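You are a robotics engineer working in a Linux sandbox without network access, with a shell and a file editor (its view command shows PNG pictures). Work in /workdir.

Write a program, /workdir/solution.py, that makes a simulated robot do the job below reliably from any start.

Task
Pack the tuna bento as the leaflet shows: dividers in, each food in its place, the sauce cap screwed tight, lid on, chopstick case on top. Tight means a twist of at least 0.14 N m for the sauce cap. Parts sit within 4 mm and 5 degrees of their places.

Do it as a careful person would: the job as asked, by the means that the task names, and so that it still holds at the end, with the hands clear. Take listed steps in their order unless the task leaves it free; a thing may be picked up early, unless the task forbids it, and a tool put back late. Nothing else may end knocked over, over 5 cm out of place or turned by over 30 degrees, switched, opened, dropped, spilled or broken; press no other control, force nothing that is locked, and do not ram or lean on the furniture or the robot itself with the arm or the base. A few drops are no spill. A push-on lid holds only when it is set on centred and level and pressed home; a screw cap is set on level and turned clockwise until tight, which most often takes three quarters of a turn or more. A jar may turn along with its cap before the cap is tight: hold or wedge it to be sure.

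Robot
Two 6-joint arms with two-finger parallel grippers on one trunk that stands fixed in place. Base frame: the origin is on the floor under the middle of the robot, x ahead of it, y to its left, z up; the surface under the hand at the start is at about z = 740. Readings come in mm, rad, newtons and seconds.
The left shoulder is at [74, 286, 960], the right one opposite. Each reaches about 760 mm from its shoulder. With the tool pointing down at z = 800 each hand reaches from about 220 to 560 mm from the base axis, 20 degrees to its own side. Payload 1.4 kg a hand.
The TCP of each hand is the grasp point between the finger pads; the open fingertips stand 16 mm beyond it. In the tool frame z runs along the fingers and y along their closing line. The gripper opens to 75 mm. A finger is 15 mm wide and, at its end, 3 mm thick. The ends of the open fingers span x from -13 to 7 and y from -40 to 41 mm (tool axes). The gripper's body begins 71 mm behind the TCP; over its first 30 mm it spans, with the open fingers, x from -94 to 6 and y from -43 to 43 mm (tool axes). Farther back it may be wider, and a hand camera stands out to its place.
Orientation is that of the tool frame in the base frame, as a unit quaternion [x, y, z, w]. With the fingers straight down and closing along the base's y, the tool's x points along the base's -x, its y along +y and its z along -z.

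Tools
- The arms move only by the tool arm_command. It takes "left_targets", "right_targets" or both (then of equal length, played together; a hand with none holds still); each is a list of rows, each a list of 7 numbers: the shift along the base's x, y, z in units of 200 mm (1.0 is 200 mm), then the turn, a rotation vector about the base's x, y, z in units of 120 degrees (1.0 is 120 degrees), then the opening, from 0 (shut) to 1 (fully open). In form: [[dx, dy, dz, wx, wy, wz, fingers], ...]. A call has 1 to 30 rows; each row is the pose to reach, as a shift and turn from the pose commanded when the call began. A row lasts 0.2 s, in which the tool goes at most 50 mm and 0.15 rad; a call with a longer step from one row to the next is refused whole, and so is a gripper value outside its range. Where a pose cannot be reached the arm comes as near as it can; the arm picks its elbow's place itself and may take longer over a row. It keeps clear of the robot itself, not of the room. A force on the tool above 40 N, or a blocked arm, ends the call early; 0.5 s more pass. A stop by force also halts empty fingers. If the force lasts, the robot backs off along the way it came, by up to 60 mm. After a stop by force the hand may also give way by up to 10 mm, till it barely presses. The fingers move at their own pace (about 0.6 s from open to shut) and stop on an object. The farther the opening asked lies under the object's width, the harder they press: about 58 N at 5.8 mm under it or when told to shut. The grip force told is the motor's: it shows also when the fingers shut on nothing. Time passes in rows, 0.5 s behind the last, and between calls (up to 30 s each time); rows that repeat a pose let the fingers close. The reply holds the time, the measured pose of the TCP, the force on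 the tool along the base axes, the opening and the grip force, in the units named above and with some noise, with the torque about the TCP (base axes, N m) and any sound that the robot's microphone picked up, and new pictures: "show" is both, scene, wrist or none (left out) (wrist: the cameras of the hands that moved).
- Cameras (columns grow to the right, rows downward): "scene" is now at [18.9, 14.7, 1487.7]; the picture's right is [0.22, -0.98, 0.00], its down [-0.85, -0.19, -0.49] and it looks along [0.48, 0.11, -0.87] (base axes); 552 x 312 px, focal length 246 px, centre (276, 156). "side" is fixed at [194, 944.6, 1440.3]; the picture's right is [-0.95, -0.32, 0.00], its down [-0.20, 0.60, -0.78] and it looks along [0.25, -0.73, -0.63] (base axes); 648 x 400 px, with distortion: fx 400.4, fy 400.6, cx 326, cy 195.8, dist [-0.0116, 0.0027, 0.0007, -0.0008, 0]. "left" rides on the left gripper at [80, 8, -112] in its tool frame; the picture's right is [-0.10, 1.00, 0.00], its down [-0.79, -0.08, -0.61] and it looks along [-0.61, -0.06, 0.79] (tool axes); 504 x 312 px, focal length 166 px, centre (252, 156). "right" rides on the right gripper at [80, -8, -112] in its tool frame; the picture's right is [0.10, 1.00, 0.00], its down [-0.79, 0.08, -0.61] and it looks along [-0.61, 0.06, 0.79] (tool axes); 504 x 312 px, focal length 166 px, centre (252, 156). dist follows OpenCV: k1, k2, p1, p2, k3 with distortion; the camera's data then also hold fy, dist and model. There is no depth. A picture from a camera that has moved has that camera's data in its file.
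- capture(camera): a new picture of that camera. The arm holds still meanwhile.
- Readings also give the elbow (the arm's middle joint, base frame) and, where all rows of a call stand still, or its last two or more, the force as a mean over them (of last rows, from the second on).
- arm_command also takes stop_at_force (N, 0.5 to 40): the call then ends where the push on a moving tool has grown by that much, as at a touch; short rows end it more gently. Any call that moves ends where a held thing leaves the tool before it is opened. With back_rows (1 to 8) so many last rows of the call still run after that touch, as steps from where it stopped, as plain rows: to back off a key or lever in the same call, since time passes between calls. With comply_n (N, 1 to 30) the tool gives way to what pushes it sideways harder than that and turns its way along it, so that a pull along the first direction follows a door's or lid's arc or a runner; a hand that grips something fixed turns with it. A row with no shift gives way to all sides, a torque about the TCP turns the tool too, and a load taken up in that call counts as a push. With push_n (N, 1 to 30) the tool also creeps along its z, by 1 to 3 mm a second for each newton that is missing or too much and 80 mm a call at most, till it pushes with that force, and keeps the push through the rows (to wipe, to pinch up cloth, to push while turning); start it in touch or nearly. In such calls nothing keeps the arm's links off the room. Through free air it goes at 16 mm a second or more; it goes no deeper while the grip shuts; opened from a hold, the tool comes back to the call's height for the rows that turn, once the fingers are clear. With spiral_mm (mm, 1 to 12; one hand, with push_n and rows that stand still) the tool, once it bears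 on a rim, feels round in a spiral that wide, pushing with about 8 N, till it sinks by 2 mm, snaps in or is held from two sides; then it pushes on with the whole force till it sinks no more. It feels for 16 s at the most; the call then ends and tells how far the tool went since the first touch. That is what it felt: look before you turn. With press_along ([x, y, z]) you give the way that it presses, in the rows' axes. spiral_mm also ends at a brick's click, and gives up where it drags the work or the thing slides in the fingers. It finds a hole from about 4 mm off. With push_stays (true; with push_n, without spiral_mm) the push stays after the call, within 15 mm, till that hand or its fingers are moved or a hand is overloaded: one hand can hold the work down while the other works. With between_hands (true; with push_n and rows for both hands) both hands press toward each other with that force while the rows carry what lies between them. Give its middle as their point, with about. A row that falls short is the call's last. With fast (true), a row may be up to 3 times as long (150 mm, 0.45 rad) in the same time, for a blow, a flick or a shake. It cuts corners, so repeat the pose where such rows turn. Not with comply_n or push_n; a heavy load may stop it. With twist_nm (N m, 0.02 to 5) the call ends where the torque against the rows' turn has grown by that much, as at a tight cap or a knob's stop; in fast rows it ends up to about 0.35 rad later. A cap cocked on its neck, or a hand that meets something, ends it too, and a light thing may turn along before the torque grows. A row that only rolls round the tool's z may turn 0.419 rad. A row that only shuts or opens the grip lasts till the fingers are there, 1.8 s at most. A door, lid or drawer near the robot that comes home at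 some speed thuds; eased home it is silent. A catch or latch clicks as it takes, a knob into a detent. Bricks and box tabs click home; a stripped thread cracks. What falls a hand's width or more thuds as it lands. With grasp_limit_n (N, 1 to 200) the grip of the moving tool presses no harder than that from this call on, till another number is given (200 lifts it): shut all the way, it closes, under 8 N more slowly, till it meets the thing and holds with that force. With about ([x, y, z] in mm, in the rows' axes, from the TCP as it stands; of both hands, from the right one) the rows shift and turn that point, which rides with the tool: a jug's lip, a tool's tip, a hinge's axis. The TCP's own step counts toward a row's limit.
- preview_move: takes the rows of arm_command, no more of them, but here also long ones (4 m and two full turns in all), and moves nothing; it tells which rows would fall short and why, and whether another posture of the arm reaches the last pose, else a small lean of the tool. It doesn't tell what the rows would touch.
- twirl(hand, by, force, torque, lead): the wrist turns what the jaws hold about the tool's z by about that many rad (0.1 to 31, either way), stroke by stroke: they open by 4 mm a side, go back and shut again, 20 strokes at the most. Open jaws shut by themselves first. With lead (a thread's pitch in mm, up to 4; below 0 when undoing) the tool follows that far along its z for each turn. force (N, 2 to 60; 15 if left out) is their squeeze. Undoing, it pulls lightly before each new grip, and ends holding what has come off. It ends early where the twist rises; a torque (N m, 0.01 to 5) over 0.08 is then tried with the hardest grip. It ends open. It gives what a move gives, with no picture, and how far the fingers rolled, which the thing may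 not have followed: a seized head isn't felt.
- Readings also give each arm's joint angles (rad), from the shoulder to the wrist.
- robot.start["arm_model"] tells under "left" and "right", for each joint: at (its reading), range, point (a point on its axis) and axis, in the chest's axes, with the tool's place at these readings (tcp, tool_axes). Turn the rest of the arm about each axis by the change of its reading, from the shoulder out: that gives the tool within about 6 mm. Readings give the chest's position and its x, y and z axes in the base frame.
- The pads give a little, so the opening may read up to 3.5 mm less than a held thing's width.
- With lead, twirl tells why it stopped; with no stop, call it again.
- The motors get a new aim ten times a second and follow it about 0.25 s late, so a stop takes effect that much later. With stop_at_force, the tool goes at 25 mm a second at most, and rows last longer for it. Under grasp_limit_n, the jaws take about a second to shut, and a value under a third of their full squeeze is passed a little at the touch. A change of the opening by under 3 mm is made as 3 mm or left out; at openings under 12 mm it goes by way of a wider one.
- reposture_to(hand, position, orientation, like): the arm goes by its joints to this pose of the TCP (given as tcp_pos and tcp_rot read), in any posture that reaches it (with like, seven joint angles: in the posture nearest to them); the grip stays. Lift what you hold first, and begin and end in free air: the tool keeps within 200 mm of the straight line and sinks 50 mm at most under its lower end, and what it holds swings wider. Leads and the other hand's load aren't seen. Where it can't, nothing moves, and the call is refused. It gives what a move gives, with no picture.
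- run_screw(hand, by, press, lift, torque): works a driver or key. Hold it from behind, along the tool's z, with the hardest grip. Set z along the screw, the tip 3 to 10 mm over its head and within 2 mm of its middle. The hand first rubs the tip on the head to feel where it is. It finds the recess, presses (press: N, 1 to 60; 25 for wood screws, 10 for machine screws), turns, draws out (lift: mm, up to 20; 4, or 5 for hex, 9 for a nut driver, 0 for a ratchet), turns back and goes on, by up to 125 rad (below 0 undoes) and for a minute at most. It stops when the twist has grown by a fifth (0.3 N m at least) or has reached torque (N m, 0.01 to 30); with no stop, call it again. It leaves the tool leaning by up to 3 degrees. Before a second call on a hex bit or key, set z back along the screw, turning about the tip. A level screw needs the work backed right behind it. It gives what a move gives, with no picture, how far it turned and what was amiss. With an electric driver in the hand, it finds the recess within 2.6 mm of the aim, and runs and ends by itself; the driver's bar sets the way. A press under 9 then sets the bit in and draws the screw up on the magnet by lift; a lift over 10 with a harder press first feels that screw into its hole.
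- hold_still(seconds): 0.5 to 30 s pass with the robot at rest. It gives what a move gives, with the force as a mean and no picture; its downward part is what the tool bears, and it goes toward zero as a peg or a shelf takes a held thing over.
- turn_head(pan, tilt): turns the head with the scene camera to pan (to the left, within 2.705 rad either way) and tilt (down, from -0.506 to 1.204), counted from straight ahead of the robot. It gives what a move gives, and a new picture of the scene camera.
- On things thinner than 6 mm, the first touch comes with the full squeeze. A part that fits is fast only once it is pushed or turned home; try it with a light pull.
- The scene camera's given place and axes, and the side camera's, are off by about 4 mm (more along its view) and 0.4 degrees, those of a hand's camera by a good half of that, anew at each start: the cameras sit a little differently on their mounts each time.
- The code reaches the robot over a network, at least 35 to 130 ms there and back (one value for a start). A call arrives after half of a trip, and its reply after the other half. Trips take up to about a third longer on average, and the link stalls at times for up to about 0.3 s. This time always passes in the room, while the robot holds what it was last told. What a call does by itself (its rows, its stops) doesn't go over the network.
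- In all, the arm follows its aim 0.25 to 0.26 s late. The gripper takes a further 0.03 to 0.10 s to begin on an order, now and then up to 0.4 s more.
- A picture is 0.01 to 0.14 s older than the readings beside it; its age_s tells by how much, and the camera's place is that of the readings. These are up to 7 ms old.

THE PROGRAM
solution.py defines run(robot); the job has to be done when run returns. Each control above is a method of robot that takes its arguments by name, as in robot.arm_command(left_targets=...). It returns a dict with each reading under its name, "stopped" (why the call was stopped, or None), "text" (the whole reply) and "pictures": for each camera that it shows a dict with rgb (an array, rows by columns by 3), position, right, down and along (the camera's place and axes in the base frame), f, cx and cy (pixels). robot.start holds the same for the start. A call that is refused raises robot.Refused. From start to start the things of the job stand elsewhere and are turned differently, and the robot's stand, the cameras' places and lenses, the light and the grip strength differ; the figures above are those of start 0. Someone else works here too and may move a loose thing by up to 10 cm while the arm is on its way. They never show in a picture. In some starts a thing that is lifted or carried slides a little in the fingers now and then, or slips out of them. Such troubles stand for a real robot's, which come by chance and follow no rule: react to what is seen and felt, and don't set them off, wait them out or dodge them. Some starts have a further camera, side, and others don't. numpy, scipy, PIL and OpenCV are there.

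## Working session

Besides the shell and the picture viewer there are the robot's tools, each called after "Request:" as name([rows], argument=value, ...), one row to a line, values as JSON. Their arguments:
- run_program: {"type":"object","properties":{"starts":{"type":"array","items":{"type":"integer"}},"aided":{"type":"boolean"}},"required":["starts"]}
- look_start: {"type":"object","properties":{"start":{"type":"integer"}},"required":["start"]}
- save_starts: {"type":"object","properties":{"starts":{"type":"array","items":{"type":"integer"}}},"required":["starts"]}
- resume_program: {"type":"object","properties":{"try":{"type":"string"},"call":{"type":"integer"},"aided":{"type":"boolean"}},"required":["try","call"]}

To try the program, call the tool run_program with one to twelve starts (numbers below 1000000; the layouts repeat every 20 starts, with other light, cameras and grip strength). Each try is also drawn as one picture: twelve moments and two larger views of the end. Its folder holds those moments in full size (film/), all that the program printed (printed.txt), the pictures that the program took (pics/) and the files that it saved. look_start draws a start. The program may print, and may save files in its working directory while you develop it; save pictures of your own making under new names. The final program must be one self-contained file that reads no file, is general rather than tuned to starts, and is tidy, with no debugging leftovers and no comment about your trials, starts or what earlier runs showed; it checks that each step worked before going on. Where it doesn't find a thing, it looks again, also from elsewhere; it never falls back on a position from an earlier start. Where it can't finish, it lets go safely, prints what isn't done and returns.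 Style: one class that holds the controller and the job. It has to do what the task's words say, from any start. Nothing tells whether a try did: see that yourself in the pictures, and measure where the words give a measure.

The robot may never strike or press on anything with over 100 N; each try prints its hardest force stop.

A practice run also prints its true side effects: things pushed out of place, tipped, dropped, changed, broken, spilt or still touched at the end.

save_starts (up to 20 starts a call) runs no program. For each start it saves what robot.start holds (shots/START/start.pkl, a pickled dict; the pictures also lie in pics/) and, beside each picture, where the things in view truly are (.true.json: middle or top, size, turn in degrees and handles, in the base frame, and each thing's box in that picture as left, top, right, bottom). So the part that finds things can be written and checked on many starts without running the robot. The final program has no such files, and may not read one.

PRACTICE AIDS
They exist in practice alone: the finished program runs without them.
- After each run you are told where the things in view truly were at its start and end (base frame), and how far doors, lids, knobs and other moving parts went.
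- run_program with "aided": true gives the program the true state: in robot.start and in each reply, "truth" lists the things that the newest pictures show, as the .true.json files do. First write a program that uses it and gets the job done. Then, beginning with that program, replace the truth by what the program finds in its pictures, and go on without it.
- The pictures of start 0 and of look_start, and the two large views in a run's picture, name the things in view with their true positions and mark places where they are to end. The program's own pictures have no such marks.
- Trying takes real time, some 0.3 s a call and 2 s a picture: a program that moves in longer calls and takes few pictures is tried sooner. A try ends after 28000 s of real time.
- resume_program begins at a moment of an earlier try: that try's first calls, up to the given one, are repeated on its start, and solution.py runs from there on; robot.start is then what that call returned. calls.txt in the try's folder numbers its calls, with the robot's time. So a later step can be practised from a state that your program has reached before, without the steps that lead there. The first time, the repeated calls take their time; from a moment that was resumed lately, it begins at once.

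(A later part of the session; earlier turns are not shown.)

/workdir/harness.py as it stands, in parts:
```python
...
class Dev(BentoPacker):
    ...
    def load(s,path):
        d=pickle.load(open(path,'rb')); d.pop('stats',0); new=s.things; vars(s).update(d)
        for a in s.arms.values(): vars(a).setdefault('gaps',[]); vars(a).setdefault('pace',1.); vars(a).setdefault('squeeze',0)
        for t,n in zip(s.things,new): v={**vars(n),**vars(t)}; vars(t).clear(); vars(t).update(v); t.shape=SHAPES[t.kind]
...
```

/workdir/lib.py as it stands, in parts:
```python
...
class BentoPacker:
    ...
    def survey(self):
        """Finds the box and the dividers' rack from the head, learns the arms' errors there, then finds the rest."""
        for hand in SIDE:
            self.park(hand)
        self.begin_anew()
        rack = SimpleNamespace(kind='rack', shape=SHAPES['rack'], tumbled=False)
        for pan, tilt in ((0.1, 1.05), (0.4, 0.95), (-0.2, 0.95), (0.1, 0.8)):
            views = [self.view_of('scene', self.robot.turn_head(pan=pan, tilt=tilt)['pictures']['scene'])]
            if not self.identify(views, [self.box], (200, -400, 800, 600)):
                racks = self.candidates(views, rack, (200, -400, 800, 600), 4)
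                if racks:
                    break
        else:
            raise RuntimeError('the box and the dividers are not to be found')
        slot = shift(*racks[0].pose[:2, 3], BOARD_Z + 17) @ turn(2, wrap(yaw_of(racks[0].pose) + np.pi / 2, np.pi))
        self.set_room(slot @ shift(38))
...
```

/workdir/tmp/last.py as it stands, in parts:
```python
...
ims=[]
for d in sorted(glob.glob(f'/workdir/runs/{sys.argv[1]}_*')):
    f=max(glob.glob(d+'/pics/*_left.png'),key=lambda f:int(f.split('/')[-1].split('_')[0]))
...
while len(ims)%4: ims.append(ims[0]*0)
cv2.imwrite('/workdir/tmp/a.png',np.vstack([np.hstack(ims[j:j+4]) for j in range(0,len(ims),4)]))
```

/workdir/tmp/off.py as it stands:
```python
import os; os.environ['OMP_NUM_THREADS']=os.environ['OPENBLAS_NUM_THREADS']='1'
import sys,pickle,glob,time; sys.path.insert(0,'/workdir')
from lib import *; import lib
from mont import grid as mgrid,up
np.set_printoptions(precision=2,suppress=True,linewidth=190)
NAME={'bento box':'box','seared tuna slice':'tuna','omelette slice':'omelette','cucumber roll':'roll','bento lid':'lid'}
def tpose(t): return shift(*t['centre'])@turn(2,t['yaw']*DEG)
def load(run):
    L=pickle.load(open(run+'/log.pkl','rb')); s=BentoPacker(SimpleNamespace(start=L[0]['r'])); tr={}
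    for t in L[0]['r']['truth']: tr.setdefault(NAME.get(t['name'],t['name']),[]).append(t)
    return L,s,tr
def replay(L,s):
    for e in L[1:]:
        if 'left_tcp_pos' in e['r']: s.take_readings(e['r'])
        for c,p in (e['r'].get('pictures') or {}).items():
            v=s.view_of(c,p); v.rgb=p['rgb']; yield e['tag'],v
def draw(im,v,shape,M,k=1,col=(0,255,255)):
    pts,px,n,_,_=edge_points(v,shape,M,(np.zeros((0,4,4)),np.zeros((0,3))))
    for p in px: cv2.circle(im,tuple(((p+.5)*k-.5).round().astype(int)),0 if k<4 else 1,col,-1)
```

```bash
cd /workdir; cat src/40_job.py | sed -n 1,400p
```

```text
    # ------------------------------------------------------------ putting things in their places

    def sits(self, thing):
        return thing.seated and not thing.doubtful

    def misfit(self, thing):
        """How far a thing in the box is from its place: sideways, in height, and by tilt or turn in degrees."""
        off = inv(thing.place) @ thing.pose
        turned = abs(wrap(yaw_of(off), thing.shape.period)) if thing.shape.period else 0
        return np.array([norm(off[:2, 3]), abs(off[2, 3]), max(tilt_of(off), turned) / DEG])

    def overhead(self, thing):
        """The tool's pose that has the camera straight over the thing, and shows it and most of the box."""
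        heading, pitch, height = grid(np.arange(24) * np.pi / 12, [0.15, 0.35], [222, 250])
        tools = (shift(*self.where(thing)[:2, 3], BOARD_Z + height + 20 * (thing is self.case))
                 @ turn(2, heading) @ turn(1, pitch) @ FLIP @ shift(*-CAMERA_MOUNT['left'][:3, 3]))
        rim = carry(self.where(self.box), corner_points(self.box.shape, 20))
        shows = in_sight('left', tools, rim[rim[:, 2] > BOARD_Z + 30]).mean(1)
        if thing is self.case:
            shows += 2 * in_sight('left', tools, carry(self.where(thing), corner_points(thing.shape, 60))).all(1)
        way = abs(self.rough_joints('left', tools) - self.arms['left'].q) @ [1, 1, 1, 1, 1, 0.3]
        costs = self.awkwardness('left', tools) + 0.4 * way - 3 * shows
        return tools[np.argmin(costs + (15 - self.clearance(tools, self.bulk('left', 75))).clip(0))]

    def inspect(self, things):
        """Looks straight down on each of these things in the box, and judges whether it is in its place.

        One that was found there before is judged a little more mildly.
        """
        for thing in things:
            self.reach('left', self.overhead(thing), 75)
            view = self.look('left', [self.box])
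            self.check_dividers(view)
            flat = self.where(self.box) @ shift(*thing.pose[:2, 3], thing.place[2, 3]) @ turn(2, yaw_of(thing.pose))
            seen, contrast = centre_on(view, thing.shape, inv(self.camera(view)) @ flat)
            if contrast > 0.115 and thing.kind not in ('pot', 'case'):
                self.assume(thing, self.camera(view) @ seen, self.spread(thing, flat, 0.4, 0.3, 0.005, 0.012), 'box')
            else:
                self.loosen(thing, 2, 2.5 if thing is self.case else 0.3, 0.01, 1.5 / thing.shape.half.max())
                thing.doubtful = thing.tumbled = not self.confirm(view, thing)
            limits = [6, 3, 6] if thing.kind == 'pot' else [3.3, 5.5, 3.9] if thing.seated else [2.8, 5.5, 3.2]
            thing.seated = (self.misfit(thing) < limits).all()

    def check_dividers(self, view):
        """Only their joints hold the short dividers, so a push may swivel them."""
        for divider in self.dividers[1:] * (self.box.kind == 'divided box'):
            angle = swivel(view, inv(self.camera(view)) @ self.where(self.box) @ divider.place)
            if abs(angle) > 3.5 * DEG and divider.tries < 3:
                divider.pose, divider.seated = divider.place @ turn(2, angle), False

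    def square_up(self, divider):
        """Takes a swivelled divider by the top of one end and turns it back, then checks on what stands beside it."""
        self.unload('left')
        grips = turn(2, np.array([0, np.pi])) @ shift(-62, 0, 27) @ FLIP
        tools = self.where(self.box) @ np.array([[divider.pose], [divider.place]]) @ grips
        room = self.clearance(tools, hand_points(20), [divider])
        grip = grips[np.argmin((self.awkwardness('left', tools) + 0.3 * (6 - room).clip(0)).sum(0))]
        at = lambda pose, up: self.where(self.box) @ shift(z=up) @ pose @ grip
        divider.tries += 1
        self.reach('left', at(divider.pose, HOVER), 20)
        self.look('left', [self.box])
        for up in (16, 0):
            self.approach('left', at(divider.pose, up), 30)
            self.aim('left', lambda: at(divider.pose, up), [self.box], FINE * 1.3)
        self.fingers('left', 0, grasp_limit_n=15)
        self.approach('left', at(divider.place, 0), 10)
        self.aim('left', lambda: at(divider.place, 0), [self.box])
        self.fingers('left', 16)
        self.withdraw('left')
        divider.pose, divider.seated = divider.place, True
        self.inspect([thing for thing in self.packed if thing.shape.small and self.sits(thing)])

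    def leeway(self, thing, goal, reach, heights):
        """The goal, shifted along the box by up to this much to where the thing has most room on its way down."""
        steps = np.linspace(-reach, reach, 17)
        poses = self.where(self.box) @ shift(steps, 0, np.array(heights)[:, None]) @ goal
        room = distances(carry(poses, corner_points(thing.shape)), self.solids([thing], floor=False)).min((0, 2))
        return shift(steps[np.argmax(np.minimum(room, 9) - 0.1 * abs(steps))]) @ goal

    def come_over(self, thing, goal, up, tolerance=FINE):
        """Brings the load to this height over its goal in the box, and aims it there."""
        self.reach('left', self.over('left', goal, 'box', max(up + 10, 62)))
        view = self.look_at_load('left', [self.box])
        self.look_round(view, (self.where(self.box) @ goal)[:3, 3], [thing])
        self.approach('left', self.over('left', goal, 'box', up))
        self.aim('left', lambda: self.over('left', goal, 'box', up), [self.box, thing], tolerance)

    def lay_in(self, thing, goal):
        """Sets a food, a cup or the pot on the box's floor.  One that touches down early has slid in the fingers."""
        self.come_over(thing, self.leeway(thing, goal, 8, [8, 25, 42]), 40, FINE * [1, 1, 2, 1.5, 1.5, 1])
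        self.approach('left', self.over('left', self.leeway(thing, goal, 8, [8, 25]), 'box', 9), 35)
        goal = self.leeway(thing, goal, 0.8, [8])
        self.look('left', others=[self.box])
        height = lambda: (self.where(thing) - self.where(self.box) @ goal)[2, 3]
        if height() < 14:
            self.settle('left', self.over('left', goal, 'box', 9), FINE * [1.3, 1.3, 3, 2, 2, 2], 3)
            self.approach('left', self.over('left', goal, 'box', 2.5), 20)
        if height() > 12:
            thing.pose = inv(self.tool('left')) @ shift(z=-9) @ self.where(thing)
            self.withdraw('left')
            self.stand(thing)
            raise RuntimeError(f'the {thing.kind} does not get down to its place')
        up = height() if height() > 6 else 2.5
        self.aim('left', lambda: self.over('left', goal, 'box', up), [self.box], FINE * [0.9, 0.9, 1.5, 1.3, 1.3, 1])
        self.release('left', goal, 'box', 2)
        self.inspect([thing] + [other for other in self.packed if other.shape.small and self.sits(other)
                                and norm((other.place - thing.place)[:2, 3]) < 45])

    def offsets(self, thing, goal):
        """How far each corner of the load is from where it would be at the goal, along the goal's axes."""
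        self.look_at_load('left', [self.box])
        corners = corner_points(thing.shape)
        return carry(inv(self.where(self.box) @ goal) @ self.where(thing), corners) - corners

    def work_in(self, divider, goal, up):
        """Lowers the divider to this height over its goal, or pushes it home if that is below 0.
        Where it catches on a rib, both its ends are wiggled under a light push."""
        self.approach('left', self.over('left', goal, 'box', up), 25)
        for width in (4, 7, 10, None):
            top = self.offsets(divider, goal)[:, 2].max()
            if top < max(up + 5, 3.5):
                return
            if width is None:
                divider.misses += 1
                raise RuntimeError(f'the {divider.kind} does not go in')
            along, one, other = width * np.sin(np.outer([2, 1, 1.5], np.linspace(0, 4 * np.pi, 37)))
            poses = goal @ shift(along / 3, (one + other) / 2) @ turn(2, (one - other) / (2 * divider.shape.half[0]))
            self.follow('left', self.joints_for('left', self.over('left', poses, 'box', top - 9)))
            self.loosen(self.box, 1.5, 0, 0, 0.015)
            self.approach('left', self.over('left', goal, 'box', up), 25)

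    def slot_in(self, divider, goal):
        if self.obscure(divider, 'left'):
            self.reach('left', shift(z=30) @ self.arms['left'].lifted)
            self.look_at_load('left')
        self.come_over(divider, goal, 52)
        self.approach('left', self.over('left', goal, 'box', 38), 25)
        self.aim('left', lambda: self.over('left', goal, 'box', 38), [self.box], FINE * [0.8, 0.6, 1, 1, 0.6, 0.4])
        for up in (20, 6, -16):
            self.work_in(divider, goal, up)
        self.approach('left', self.over('left', goal, 'box', 0), 25)
        if abs(self.offsets(divider, goal)[:, 1]).max() > 4.5:
            raise RuntimeError(f'the {divider.kind} stands beside its slot')
        self.release('left', goal, 'box', 1)
        self.assume(divider, self.where(self.box) @ goal, np.diag(FINE**2) / 4, 'box')
        divider.seated = True
        if all(each.seated for each in self.dividers):
            self.box.kind, self.box.shape = 'divided box', SHAPES['divided box']

    def press_on(self, lid, goal):
        """The lid hides the rim and fits closely: one corner is hooked in first and draws the box into line."""
        corner, hinge = np.array([118.6, 83.1, -5]), unit(np.array([-118.6, 83.1, 0]))

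        def hooked(tilt, along, up):
            pose = goal @ shift(*corner + [along, along, 0]) @ twist(np.r_[0, 0, 0, tilt * hinge]) @ shift(*-corner)
            return self.over('left', pose, 'box', up)

        self.reach('left', self.over('left', goal @ shift(-80 * np.sign(lid.pose[0, 0])), 'box', 62))
        self.look_at_load('left', [self.box])
        self.come_over(lid, goal, 55, FINE * 2)
        self.approach('left', hooked(0.07, -3, 14))
        self.settle('left', hooked(0.07, -3, 14), FINE * [0.8, 0.8, 1, 0.5, 0.4, 0.4])
        for step in ((0.07, -3, -1), (0.07, 4, -1), (0, 4, -2), (0, 0, -6)):
            self.approach('left', hooked(*step), 15)
        self.play('left', [self.arms['left'].command] * 25, push_n=28, press_along=[0, 0, -1])
        self.regain_command('left')
        if (inv(self.where(self.box) @ goal) @ self.where(lid))[2, 3] > 2.5:
            raise RuntimeError('the lid does not go home')
        self.release('left', goal, 'box', 1)
        for thing in self.things:
            if thing.holder == 'box':
                thing.pose, thing.holder, thing.ignored = None, None, True
        self.box.kind, self.box.shape, self.packed = 'closed box', SHAPES['closed box'], []
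        self.loosen(self.box, 3, 0, 0, 0.02)
        self.look('left', [self.box])

    def lay_on(self, case, goal):
        """One long edge of the case goes in between the rails first, and leans on one while the rest follows."""
        def rolled(angle, aside, up):
            pose = goal @ shift(0, side * (11 + aside), -9) @ turn(0, -side * angle) @ shift(0, -side * 11, 9)
            return self.over('left', pose, 'box', up)

        side = np.sign((inv(self.where(self.box) @ goal) @ [60, 300, 960, 1])[1])
        self.come_over(case, goal, 26, FINE * 2)
        self.approach('left', rolled(0.25, -3.5, 17), 30)
        self.aim('left', lambda: rolled(0.25, -3.5, 17), [self.box], FINE * [1, 1.2, 1.2, 1.5, 0.7, 0.7], 2)
        for step in ((0.25, -3.5, 6.5), (0.25, 3, 6.5), (0, 3, 5), (0, 0, 1)):
            self.approach('left', rolled(*step), 15)
        self.release('left', goal, 'box', 1.5)
        self.inspect([case])

    # ------------------------------------------------------------ the sauce cap

    def stroke(self, goal):
        """The cap's poses, clockwise, through the longest turn that the wrist can make at this goal."""
        goals = shift(*goal[:3, 3]) @ turn(2, np.arange(0, 2 * np.pi, 0.1))
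        tools = self.over('left', goals, 'box', 0)
        costs, roll = self.awkwardness('left', tools), inverse('left', tools)[:, 5]
        easy = [k for k in np.argsort(-roll) if costs[k] < max(1.6, costs.min() + 1)]
        arc = max(np.split(easy, np.flatnonzero(np.diff(roll[easy]) < -0.3) + 1), key=len)
        if len(arc) < 8:
            raise RuntimeError('the wrist cannot turn the cap there')
        return goals[arc]

    def sees_pot(self, goal):
        """Holds the cap over its goal, so that the camera looks past it, and tells whether the pot stands below."""
        self.reach('left', self.over('left', goal, 'box', 62) @ shift(x=-25))
        view = self.look_at_load('left', [self.box])
        for spread in (2, 7):
            self.loosen(self.pot, spread)
            if self.confirm(view, self.pot):
                return True
        return False

    def set_on(self, arc):
        """Hooks the cap's skirt over the neck on one side, draws the pot into line with it, and levels it.
        Returns a short piece of the arc that begins there."""
        def hooked(tilt, aside, up):
            pose = shift(*(self.pot.pose - arc[0])[:2, 3]) @ arc[first] @ heading
            return self.over('left', pose @ shift(0, side * aside) @ turn(0, -side * tilt) @ inv(heading), 'box', up)

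        heading = turn(2, yaw_of(inv(self.cap.pose) @ FLIP))
        first, side = grid(np.arange(max(len(arc) - 17, 4)), [-1, 1])
        tools = np.array([hooked(0.25, 5.5, 16), hooked(0.25, 5.5, 0), hooked(0, -5, -3)])
        hand = carry(tools, hand_points(self.arms['left'].width)[:, :3])
        room = distances(hand, self.solids([self.cap, self.pot])).min((0, 2))
        costs = self.awkwardness('left', tools).max(0) + 0.4 * (9 - room).clip(0)
        best = np.argmin(costs + 0.01 * first + 0.4 * (first + 18 - len(arc)).clip(0))
        first, side = first[best], side[best]
        self.reach('left', self.over('left', arc[first], 'box', 45))
        self.approach('left', hooked(0.25, 5.5, 16))
        self.aim('left', lambda: hooked(0.25, 5.5, 9), [self.box], FINE * [1, 1, 1, 2, 2, 3])
        for step in ((0.25, 5.5, 0), (0.25, -1, 0), (0, -1, -5)):
            self.approach('left', hooked(*step), 15)
        return arc[first:first + 18]

    def turn_down(self, arc):
        """Turns what the left hand holds along the arc, pressing so that the pot doesn't turn along too soon."""
        self.approach('left', self.over('left', arc[0], 'box', -22), 40)
        self.follow('left', self.joints_for('left', self.over('left', arc, 'box', -22)))
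        self.approach('left', self.over('left', arc[-1], 'box', -3))
        self.withdraw('left', 65)

    def reshape_pot(self, kind):
        """The pot counts as one thing with its cap while that is on it."""
        pot = self.pot
        rise = shift(z=SHAPES[kind].half[2] - pot.shape.half[2])
        pot.kind, pot.shape, pot.place = kind, SHAPES[kind], pot.place @ rise

    def close_pot(self):
        """Fetches the cap and turns it onto the pot's thread.  It has caught once the pot comes up with it."""
        cap, pot = self.cap, self.pot
        cap.place = shift(z=19.3) @ pot.place
        if self.fetch(cap) is None:
            return
        arc = self.stroke(cap.place)
        seen = self.sees_pot(arc[0])
        if seen and self.misfit(pot)[0] < 14:
            self.capping = True
            self.turn_down(self.set_on(arc))
        elif self.capping:
            self.reshape_pot('closed pot')
            self.assume(pot, self.where(cap) @ shift(z=-12), self.cov[np.ix_(cap.rows, cap.rows)], 'left')
            cap.pose, cap.holder, cap.ignored = None, None, True
            self.capping = pot.seated = False
            if not seen:
                self.reach('left', self.over('left', shift(z=-12) @ arc[0], 'box', 45))
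                self.turn_down(shift(z=-12) @ arc)
        else:
            pot.doubtful = True

    def cap_came_off(self):
        cap, pot = self.cap, self.pot
        self.assume(cap, self.where(pot) @ shift(z=12), self.cov[np.ix_(pot.rows, pot.rows)], 'left')
        self.reshape_pot('pot')
        self.assume(pot, self.where(self.box) @ pot.place, np.diag(FINE**2), 'box')
        pot.doubtful = pot.tumbled = True
        raise RuntimeError('the pot does not hang on the cap')

    def seal_pot(self):
        """One step towards having the pot in its place with the cap tight; True once it is so."""
        if self.pot.kind == 'closed pot' and not self.tight:
            self.tight = self.tighten()
        elif self.fill() and not self.tight:
            self.close_pot()
        return self.tight and all(map(self.sits, self.packed))

    def tighten(self):
        """Lifts the pot by its cap; the right hand holds it while the left one twists.  True once the cap is tight."""
        pot = self.pot
        if self.fetch(pot) is None:
            return False
        self.reach('left', forward('left', SHOWING))
        self.look_at_load('left')
        axis = shift(z=-12) @ turn(2, yaw_of(inv(pot.pose) @ FLIP)) @ FLIP
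        body = self.where(pot) @ axis
        turned = lambda angle: body @ turn(2, angle) @ inv(axis) @ inv(pot.pose)
        grip = lambda back, lower=0: (self.where(pot) @ axis @ turn(2, -0.9) @ turn(1, -np.pi / 2)
                                      @ shift(2.5 + lower, 0, -9 - back))
        self.approach('left', turned(-0.8))
        self.travel('right', self.joints_for('right', grip(130)), 62)
        try:
            for back, lower in ((60, 0), (30, 0), (0, 0), (0, 3), (0, 6)):
                self.approach('right', grip(back, lower))
                self.aim('right', lambda: grip(back, lower), [pot], FINE * (1.3 + back / 30), 2)
                if not back and self.hold_pot():
                    return self.twist_tight(turned)
            raise RuntimeError('the right hand does not find the pot under the cap')
        finally:
            self.fingers('right', 62)
            self.slide('right', self.tool('right') @ shift(z=-130), 90)

    def hold_pot(self):
        """Closes the right hand on the pot.  It opens again if it meets the cap, which is wider."""
        width = self.fingers('right', 0, grasp_limit_n=30)
        if width < 5:
            self.cap_came_off()
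        if not 30 < width < 35.9:
            self.fingers('right', 62)
        return 30 < width < 35.9

    def twist_tight(self, turned):
        """Twists stroke by stroke, till the torque has stopped the wrist twice at about the same angle."""
        stops = 0
        for _ in range(14):
            start = untwist(inv(turned(0)) @ self.tool('left'))[5]
            path = self.joints_for('left', turned(np.arange(start + 0.02, 0.1, 0.02)[:28]))
            stopped = not self.follow('left', path, twist_nm=TIGHT)
            now = untwist(inv(turned(0)) @ self.tool('left'))[5]
            stops = stops + 1 if stopped and (not stops or now - start < 0.2) else int(stopped)
            if stops == 2:
                return True
            if now > -0.3:
                self.fingers('right', 50)
                self.approach('left', turned(-0.8))
                if not self.hold_pot():
                    break
        return False

    # ------------------------------------------------------------ getting things within reach

    def stand(self, thing):
        """Moves a small thing to the board near the left hand: upright if that can be done, else half way there or
        as it lies.  Returns whether a hand could take it."""
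        upward = lambda: resting_frame(thing.shape, self.where(thing))[:3, 2]
        aims = [(np.eye(3)[2], False, 0)] + [(np.eye(3)[0], False, 0)] * bool(upward()[2] < -0.5)
        best, bound = None, 22
        for up, rough, extra in aims + [(upward(), True, 1 if upward()[2] > 0.5 else 6)]:
            goals = self.stands(thing, up)
            for hand in SIDE if bound > 4 or not rough else ():
                way = self.plan(hand, thing, goals, rough, bound - extra)
                if way is not None:
                    best, bound = (way, up), way.cost + extra
        if best is not None:
            way, up = best
            unsure = thing.kind == 'tuna' and abs(upward()[2]) < 0.5
            self.pick(thing, way)
            ways = [self.plan(way.hand, thing, self.stands(thing, each)) for each in (up, upward())]
            self.set_down(way.hand, (ways[0] or ways[1] or way).goal)
            if unsure:
                thing.doubtful = thing.tumbled = True
        return best is not None

    def stage(self, thing):
        """Brings a small thing within easy reach, or else a neighbour that is in the hand's way.
        If neither can be taken, the hands may from now on go closer to the leaflet."""
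        apart = lambda other: norm((self.where(other) - self.where(thing))[:3, 3])
        loose = [other for other in self.known([thing]) if other.shape.small and not other.seated and apart(other) < 80]
        if not any(self.stand(each) for each in [thing] + sorted(loose, key=apart)):
            thing.doubtful = thing.holder not in SIDE
            self.fixtures[0] = (self.leaflet[0] @ shift(12), *self.leaflet[1:])
            raise RuntimeError(f'no hand can take the {thing.kind}')

    def unload(self, hand):
        """Puts down what the hand holds at a free spot, or else where it was taken."""
        thing = self.held(hand)
        if thing is None or thing.shape.small and self.stand(thing):
            return
        way = None
        if not (thing.shape.small or thing is self.box or hand == 'right' or fallen(thing.kind, self.where(thing))):
            poses, costs = self.sidings(thing, [])
            way = self.plan(hand, thing, either_way(poses, costs))
        self.set_down(hand, thing.origin if way is None else way.goal)

    def shove(self, thing, poses, costs):
        """Carries a large thing to one of these poses."""
        goals = either_way(poses, costs)
        way = self.plan('left', thing, goals, True)
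        if way is None:
            thing.doubtful = thing.holder not in SIDE
            raise RuntimeError(f'the {thing.kind} cannot be moved')
        self.pick(thing, way)
        self.set_down('left', (self.plan('left', thing, goals) or way).goal)

    def raise_fallen(self, divider):
        """A fallen divider can only be taken by its edges.  The right hand does that and hands it over, for which
        the tool's y has to point to the divider's top.  If need be, the left hand first lays it ready."""
        pose = self.where(divider)
        if divider.holder != 'right':
            goals = lambda grip: (pose[None], np.inf if grip.held[2, 1] < 0 else 0)
```

```bash
cd /workdir; cat src/20_class.py; cat tmp/v4.py | head -30
```

```text
# ---------------------------------------------------------------- the controller and the job

KINDS = (['box', 'lid', 'case', 'long divider'] + ['short divider'] * 2 + ['tuna'] * 3 + ['omelette'] * 2
         + ['rice ball'] * 2 + ['ginger cup', 'bean cup'] + ['roll'] * 2 + ['pot', 'cap'])
PARKED = {'left': np.array([1.25, -0.15, 1.5, 1.4, 0, 0]), 'right': np.array([-0.15, -0.4, 1.3, 1.4, 0, 0])}
JOINT_LEVER = np.array([400, 450, 450, 250, 180, 120])
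# How far a joint may jump as it breaks loose, backward and forward.
JOINT_JOLT = np.array([[2, 9, 5, 4, 2.5, 2.5], [2, 5, 5, 4, 2.5, 2.5]]) / 1e3
JOINT_CHOICES = np.c_[tuple(grid(*[[0, 1]] * 6))][1:]


class BentoPacker:
    def __init__(self, robot):
        self.robot = robot
        self.rng = np.random.default_rng(0)
        self.arms = {hand: SimpleNamespace(q=None, goal=None, command=None, slack=np.zeros(6), width=75.0, squeeze=0,
                                           opening=75.0, hold=0, sliding=None, lifted=None, gaps=[], pace=1.0,
                                           rows=np.arange(36) + 36 * k)
                     for k, hand in enumerate(SIDE)}
        self.things = [SimpleNamespace(number=k, kind=kind, shape=SHAPES[kind], pose=None, holder=None, origin=None,
                                       place=None, seated=False, doubtful=False, tumbled=False, ambiguous=False,
                                       ignored=False, heading=np.zeros(3), shunned=[], tries=0, misses=0,
                                       rows=np.arange(6) + 72 + 6 * k)
                       for k, kind in enumerate(KINDS)]
        self.box, self.lid, self.case, *self.dividers = self.things[:6]
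        self.pot, self.cap = self.things[-2:]
        self.gains, self.blurs, self.fixtures, self.floors, self.board, self.leaflet = {}, {}, [], [], None, None
        self.front, self.examined, self.packed, self.box_cost = np.eye(4), None, [], np.inf
        self.capping = self.tight = False
        self.setback = (RuntimeError, ValueError, robot.Refused)
        self.begin_anew()
        self.take_readings(robot.start)

    # ------------------------------------------------------------ moving the arms

    def take_readings(self, reply):
        for hand, arm in self.arms.items():
            angles, side = reply[hand + '_joint angles'], SIDE[hand]
            tool = forward(hand, [-side * angles[0], angles[1], angles[3], angles[4],
                                  side * (angles[5] - np.pi / 2), side * angles[6]])
            tool[:3, 3] = reply[hand + '_tcp_pos']
            self.joints_moved(arm, inverse(hand, tool))
            arm.width, arm.squeeze = reply[hand + '_width'], reply[hand + '_grip_force']
        return reply

    def joints_moved(self, arm, q):
        """Follows the joints' play; the wandering part of the errors is forgotten with the way covered."""
        if arm.q is not None:
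            moved = np.sign(q - arm.q) * np.maximum(abs(q - arm.q) - 0.0015, 0)
            arm.slack = np.clip(arm.slack + moved / 0.003, -1, 1)
            kept, rows = np.exp(-norm(moved) / 0.6 - 0.2 * np.minimum(abs(moved) / 0.01, 1)), arm.rows[WANDER]
            arm.errors[WANDER] *= kept
            self.cov[rows] *= kept[:, None]
            self.cov[:, rows] *= kept
            self.cov[rows, rows] += (1 - kept**2) * ERROR_SPREAD[WANDER]**2
        arm.q = q
        if arm.command is None:
            arm.goal = q

    def tool(self, hand):
        arm = self.arms[hand]
        return true_tool(hand, arm.q, arm.slack, arm.errors)

    def joints_for(self, hand, tools):
        """The readings at which the tool truly has these poses, coming from where the arm is."""
        arm, q = self.arms[hand], inverse(hand, tools)
        for _ in range(3):
            slack = np.clip(arm.slack + (q - arm.q) / 0.006, -1, 1)
            q = inverse(hand, forward(hand, q) @ inv(true_tool(hand, q, slack, arm.errors)) @ tools)
        return q

    def regain_command(self, hand):
        """Rows count from the commanded pose, which is unknown at the start and after a stop: set it anew."""
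        arm = self.arms[hand]
        q = np.clip(arm.q, JOINT_LOW, JOINT_HIGH)
        tool = forward(hand, q - JOINT_SINK)
        arm.command, arm.goal = q, q
        try:
            self.take_readings(self.robot.reposture_to(
                hand=hand, position=tool[:3, 3].tolist(),
                orientation=Rotation.from_matrix(tool[:3, :3]).as_quat().tolist()))
        except self.robot.Refused:
            arm.command = arm.q + JOINT_SINK

    def play(self, hand, commands, opening=None, **options):
        """Runs the arm through these joint commands; returns the last reply, or None if it was stopped."""
        arm = self.arms[hand]
        if arm.command is None:
            self.regain_command(hand)
        arm.opening = arm.opening if opening is None else float(np.clip(opening, 0, 75))
        dense = [arm.command]
        for q in commands:
            step = untwist(inv(forward(hand, dense[-1])) @ forward(hand, q))
            count = int(max(norm(step[:3]) / 44, norm(step[3:]) / 0.135, abs(q - dense[-1]).max() / 0.15)) + 1
            dense += list(np.linspace(dense[-1], q, count + 1)[1:])
        for first in range(1, len(dense), 30):
            start, tools = (forward(hand, q - JOINT_SINK) for q in (arm.command, dense[first:first + 30]))
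            rows = np.c_[(tools - start)[:, :3, 3] / 200, untwist(tools @ inv(start))[:, 3:] / (120 * DEG),
                         np.full(len(tools), arm.opening / 75)]
            reply = self.take_readings(self.robot.arm_command(**{hand + '_targets': rows.tolist()}, **options))
            arm.command = dense[first + len(tools) - 1]
            if reply['stopped'] or 'push_n' in options or any('out of reach' in key for key in reply):
                for each in self.arms.values():
                    each.command, each.goal = None, each.q
                reply = None
                break
        self.check_hold(hand)
        return reply

    def check_hold(self, hand):
        arm, thing = self.arms[hand], self.held(hand)
        slack = lambda: thing.kind in TENDER and arm.squeeze < 0.35
        if thing is not None and slack():
            self.take_readings(self.robot.hold_still(seconds=0.5))
        if thing is not None and (slack() or arm.width < arm.hold):
            pose = self.where(thing)
            self.assume(thing, shift(z=BOARD_Z + thing.shape.half[2] - pose[2, 3]) @ pose, np.eye(6))
            thing.doubtful = thing.tumbled = True
            raise RuntimeError(f'the {thing.kind} slipped out of the fingers')

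    def follow(self, hand, path, opening=None, rest=2, **options):
        """Follows a path of readings, each joint led by as much as friction holds it back."""
        arm = self.arms[hand]
        if arm.command is None:
            self.regain_command(hand)
        path = np.vstack([arm.goal, path])
        lag = friction_lag(hand, path)
        lead, commands = np.clip((arm.command - arm.goal) / lag[0], -1, 1), []
        for k in range(1, len(path)):
            lead = np.clip(lead + (path[k] - path[k - 1]) / 0.004, -1, 1)
            commands.append(path[k] + lead * lag[k])
        arm.goal = path[-1]
        return self.play(hand, commands + commands[-1:] * rest, opening, **options)

    def sweep(self, hand, way, pace):
        """A path by the joints through these angles, which slows down towards each of them."""
        path = [self.arms[hand].goal]
        for goal in way:
            start = path[-1]
            step = untwist(inv(forward(hand, start)) @ forward(hand, goal))
            count = max(norm(step[:3]) / 34, norm(step[3:]) / 0.11, abs(goal - start).max() / 0.11) / pace
            if count > 0.05:
                share = np.r_[np.linspace(0, 1 - 0.4 / max(count, 1), int(count) + 2)[1:], 1]
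                path += list(start + share[:, None] * (goal - start))
        return path[1:] + path[-1:]

    def miss(self, hand, target):
        return untwist(inv(self.tool(hand)) @ target)

    def settle(self, hand, target, tolerance, tries=6):
        """Works the tool up to this pose against the joints' friction, moving as few joints as will do.
        An outstretched arm swings past its aim, and is then given smaller steps."""
        arm, tolerance = self.arms[hand], np.array(tolerance)
        for _ in range(tries):
            miss = self.miss(hand, target) / tolerance
            if arm.command is None or abs(miss).max() < 1:
                break
            slopes = (untwist(inv(forward(hand, arm.q)) @ forward(hand, arm.q + 1e-5 * np.eye(6))) / tolerance).T * 1e5
            some = slopes * JOINT_CHOICES[:, None]
            ways = np.linalg.solve(np.swapaxes(some, 1, 2) @ some + 400 * np.eye(6), (miss @ some)[..., None])[..., 0]
            jolt = (JOINT_CHOICES * (norm(slopes, axis=0) * JOINT_JOLT[(ways > 0) * 1, np.arange(6)])**2).sum(1)
            way = arm.pace * ways[np.argmin(((ways @ slopes.T - miss)**2).sum(1) + 0.4 * jolt)]
            sign, lag = np.sign(way), friction_lag(hand, arm.q) * (0.7 + 0.3 * arm.pace)
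            lead = np.clip(sign * (arm.command - arm.q) + np.maximum(0.002, 0.6 * abs(way)),
                           lag + arm.errors[12:18] * (1 - sign * arm.slack) + abs(way), 1.4 * lag + 0.012 + abs(way))
            self.play(hand, [np.where(sign, arm.q + sign * lead, arm.command)] * 3)
            before, after = (miss * tolerance)[:3], self.miss(hand, target)[:3]
            swung = norm(before) > 3.5 and after @ before < -0.6 * before @ before
            arm.pace = np.clip(arm.pace * (0.45 if swung else 1.25), 0.2, 1)
        self.relax(hand)

    def relax(self, hand):
        """Takes the strain off joints that stick far behind their command, lest they jump later."""
        arm = self.arms[hand]
        lag = friction_lag(hand, arm.q)
        if arm.command is not None and (abs(arm.command - arm.q) > 1.15 * lag).any():
            self.play(hand, [np.clip(arm.command, arm.q - 0.7 * lag, arm.q + 0.7 * lag)])
        arm.goal = arm.q

"""v4.py [-kK] [-cX,Y,W,H] RUN_S:N[:cam] ... -> raw pictures, zoomed"""
from ob import *
k=next((float(a[2:]) for a in sys.argv if a[:2]=='-k'),1); c=next(([int(x) for x in a[2:].split(',')] for a in sys.argv if a[:2]=='-c'),[0,0,504,312]); ims=[]
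for a in sys.argv[1:]:
    if a[0]=='-': continue
    r,n,*cam=a.split(':'); F=files('runs/'+r.replace('_','_start'),(cam or ['left'])[0]); n=max(m for m in F if m<=int(n))
    im=cv2.resize(cv2.imread(F[n])[c[1]:c[1]+c[3],c[0]:c[0]+c[2]],None,fx=k,fy=k,interpolation=cv2.INTER_CUBIC); cv2.putText(im,f'{r} {n}',(3,14),0,.5,(0,255,255),1); ims.append(im)
w=min(len(ims),max(1,1620//ims[0].shape[1]))
while len(ims)%w: ims.append(ims[0]*0)
cv2.imwrite('tmp/a.png',np.vstack([np.hstack(ims[j:j+w]) for j in range(0,len(ims),w)]))
```

```bash
cd /workdir; cat > tmp/sheet.py <<'EOF'
"""sheet.py RUN_S FROM TO [cam] [step] : pictures of the calls in this range"""
import sys,glob,cv2,numpy as np,json
d='/workdir/runs/'+sys.argv[1].replace('_','_start'); a,b=int(sys.argv[2]),int(sys.argv[3]); cam=(sys.argv[4:] or ['left'])[0]; st=int((sys.argv[5:] or [1])[0])
calls=[l.split() for l in open(d+'/calls.txt')]
pc=[c for c in calls if c[3] in('capture','turn_head')]
F={int(f.split('/')[-1].split('_')[0]):f for f in glob.glob(d+'/pics/*.png')}
print(len(pc),len(F),max(F))
ims=[]
for k,c in enumerate(pc):
    if a<=int(c[0])<=b:
        f=F.get(k+1) if max(F)<=len(pc)+1 else F.get(int(c[0]))
        if f and cam in f:
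            im=cv2.resize(cv2.imread(f)[:260,70:440],(320,225),interpolation=cv2.INTER_AREA); cv2.putText(im,f'{c[0]} {c[1]}s',(3,14),0,.5,(0,255,255),1); ims.append(im)
ims=ims[::st]
while len(ims)%5: ims.append(ims[0]*0)
cv2.imwrite('/workdir/tmp/a.png',np.vstack([np.hstack(ims[j:j+5]) for j in range(0,len(ims),5)]))
EOF
python tmp/sheet.py 066_707 632 790
```

```text
766 767 2195
```

```bash
cd /workdir; ls runs/066_start707/pics | grep png | sort -n | awk -F_ '$1>630 && $1<830' | tr '\n' ' '; awk '$4=="capture" && $1>600 && $1<800 {printf "%s ", $1}' runs/066_start707/calls.txt; sed -n 1,25p tmp/ob.py
```

```text
631_left.png 635_left.png 637_left.png 639_left.png 642_left.png 644_left.png 653_left.png 661_left.png 669_left.png 671_left.png 679_left.png 682_left.png 684_left.png 686_left.png 689_left.png 692_left.png 694_left.png 697_left.png 701_left.png 703_left.png 711_left.png 719_left.png 728_left.png 730_left.png 734_left.png 744_left.png 752_left.png 755_left.png 757_left.png 760_left.png 762_left.png 769_left.png 773_left.png 775_left.png 778_left.png 780_left.png 786_left.png 788_left.png 823_left.png 825_left.png 828_left.png 605 613 621 623 631 634 636 638 640 643 645 648 652 654 662 670 678 680 684 694 702 705 707 710 712 719 722 724 727 729 735 737 771 773 776 778 780 784 from off import *
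import json
def stream(path):
    f=open(path,'rb')
    while True:
        try: yield pickle.load(f)
        except Exception: return
def rundir(r): return sorted(glob.glob(f'runs/{r}*'))[0]
def pic(run,n,cam):
    j=json.load(open(f'{run}/pics/{n:03d}_{cam}.json')); j=j.get('camera',j); j['rgb']=cv2.imread(f'{run}/pics/{n:03d}_{cam}.png')[...,::-1].copy(); return j
import functools
@functools.cache
def files(run,cam):
    F=sorted([f for f in glob.glob(f'{run}/pics/*_{cam}.png') if '/000_' not in f],key=lambda f:int(f.split('/')[-1].split('_')[0]))
    N=[n for n,name,kw,r in stream(run+'/calls.pkl') if kw.get('camera')==cam or (name=='turn_head' and cam=='scene')]
    return dict(zip(N[::-1],F[::-1]) if len(F)>len(N) else zip(N,F))
def oview(run,o):
    rgb=cv2.imread(files(run,o['hand'])[o['n']])[...,::-1].copy()
    v=make_view(dict(rgb=rgb,position=[0,0,0],right=[1,0,0],down=[0,1,0],along=[0,0,1],f=166.2,cx=252,cy=156)); develop(v,rgb,np.ones(3) if o['gains'] is None else o['gains']); v.hand=o['hand']; v.rgb=rgb; mask_hand(v,o['width']); return v
def show(run,o,k=2,crop=None,Ms=('M0','M1')):
    v=oview(run,o); im=up(v.rgb,k); sh=SHAPES[o['kind']]
    for M,c in zip(Ms,((0,0,255),(0,255,255))): draw(im,v,sh,o[M] if isinstance(M,str) else M,k,c)
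    if crop:
        u,w=np.clip(project(v,o['M1'][:3,3]),crop,[504-crop,312-crop]).astype(int); im=im[(w-crop)*k:(w+crop)*k,(u-crop)*k:(u+crop)*k].copy()
    cv2.putText(im,f"{run[-6:]} {o['n']} {'ok' if o['ok'] else 'FAIL'}",(3,14),0,.5,(255,255,0),1); return im
```

```bash
cd /workdir; cat > tmp/sheet.py <<'EOF'
"""sheet.py RUN_S FROM TO [cam] [step] : pictures with these numbers"""
import sys,glob,cv2,numpy as np,json
d='/workdir/runs/'+sys.argv[1].replace('_','_start'); a,b=int(sys.argv[2]),int(sys.argv[3]); cam=(sys.argv[4:] or ['left'])[0]; st=int((sys.argv[5:] or [1])[0])
F={int(f.split('/')[-1].split('_')[0]):f for f in glob.glob(d+f'/pics/*{cam}.png')}
ims=[]
for k in sorted(F):
    if a<=k<=b:
        j=json.load(open(F[k][:-3]+'json')); p=j.get('camera',j)['position']
        im=cv2.resize(cv2.imread(F[k])[:260,70:440],(320,225),interpolation=cv2.INTER_AREA); cv2.putText(im,f'{k} {np.round(p).astype(int)}',(3,14),0,.5,(0,255,255),1); ims.append(im)
ims=ims[::st]
while len(ims)%5: ims.append(ims[0]*0)
cv2.imwrite('/workdir/tmp/a.png',np.vstack([np.hstack(ims[j:j+5]) for j in range(0,len(ims),5)]))
EOF
python tmp/sheet.py 066_707 701 880
```

```text
(no output)
```

View /workdir/tmp/a.png

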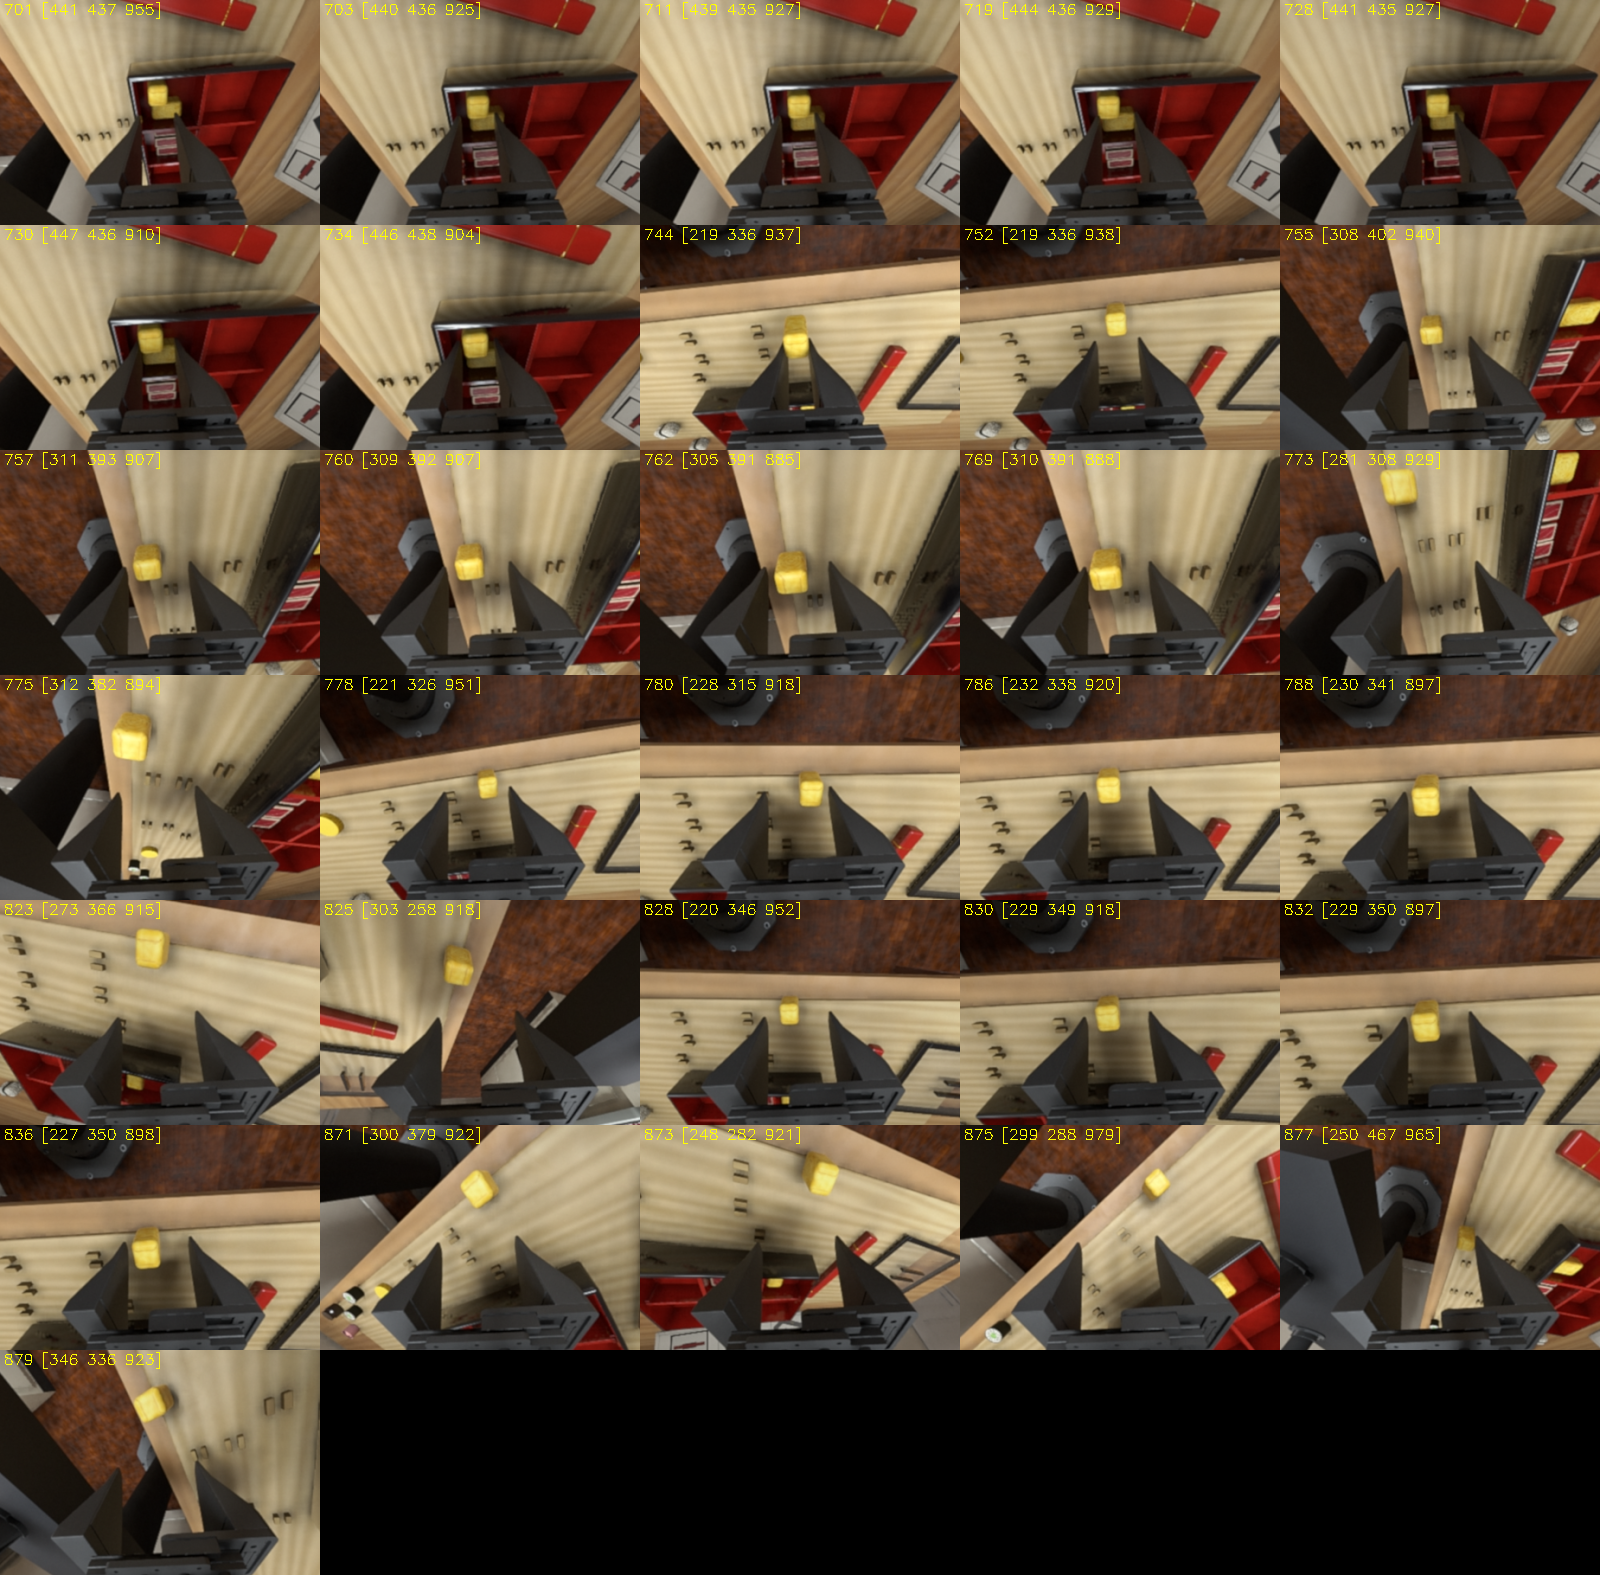

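```bash
cd /workdir; python tmp/sheet.py 066_707 600 700; cp tmp/a.png tmp/b.png; python tmp/sheet.py 066_707 880 1020
```

```text
(no output)
```

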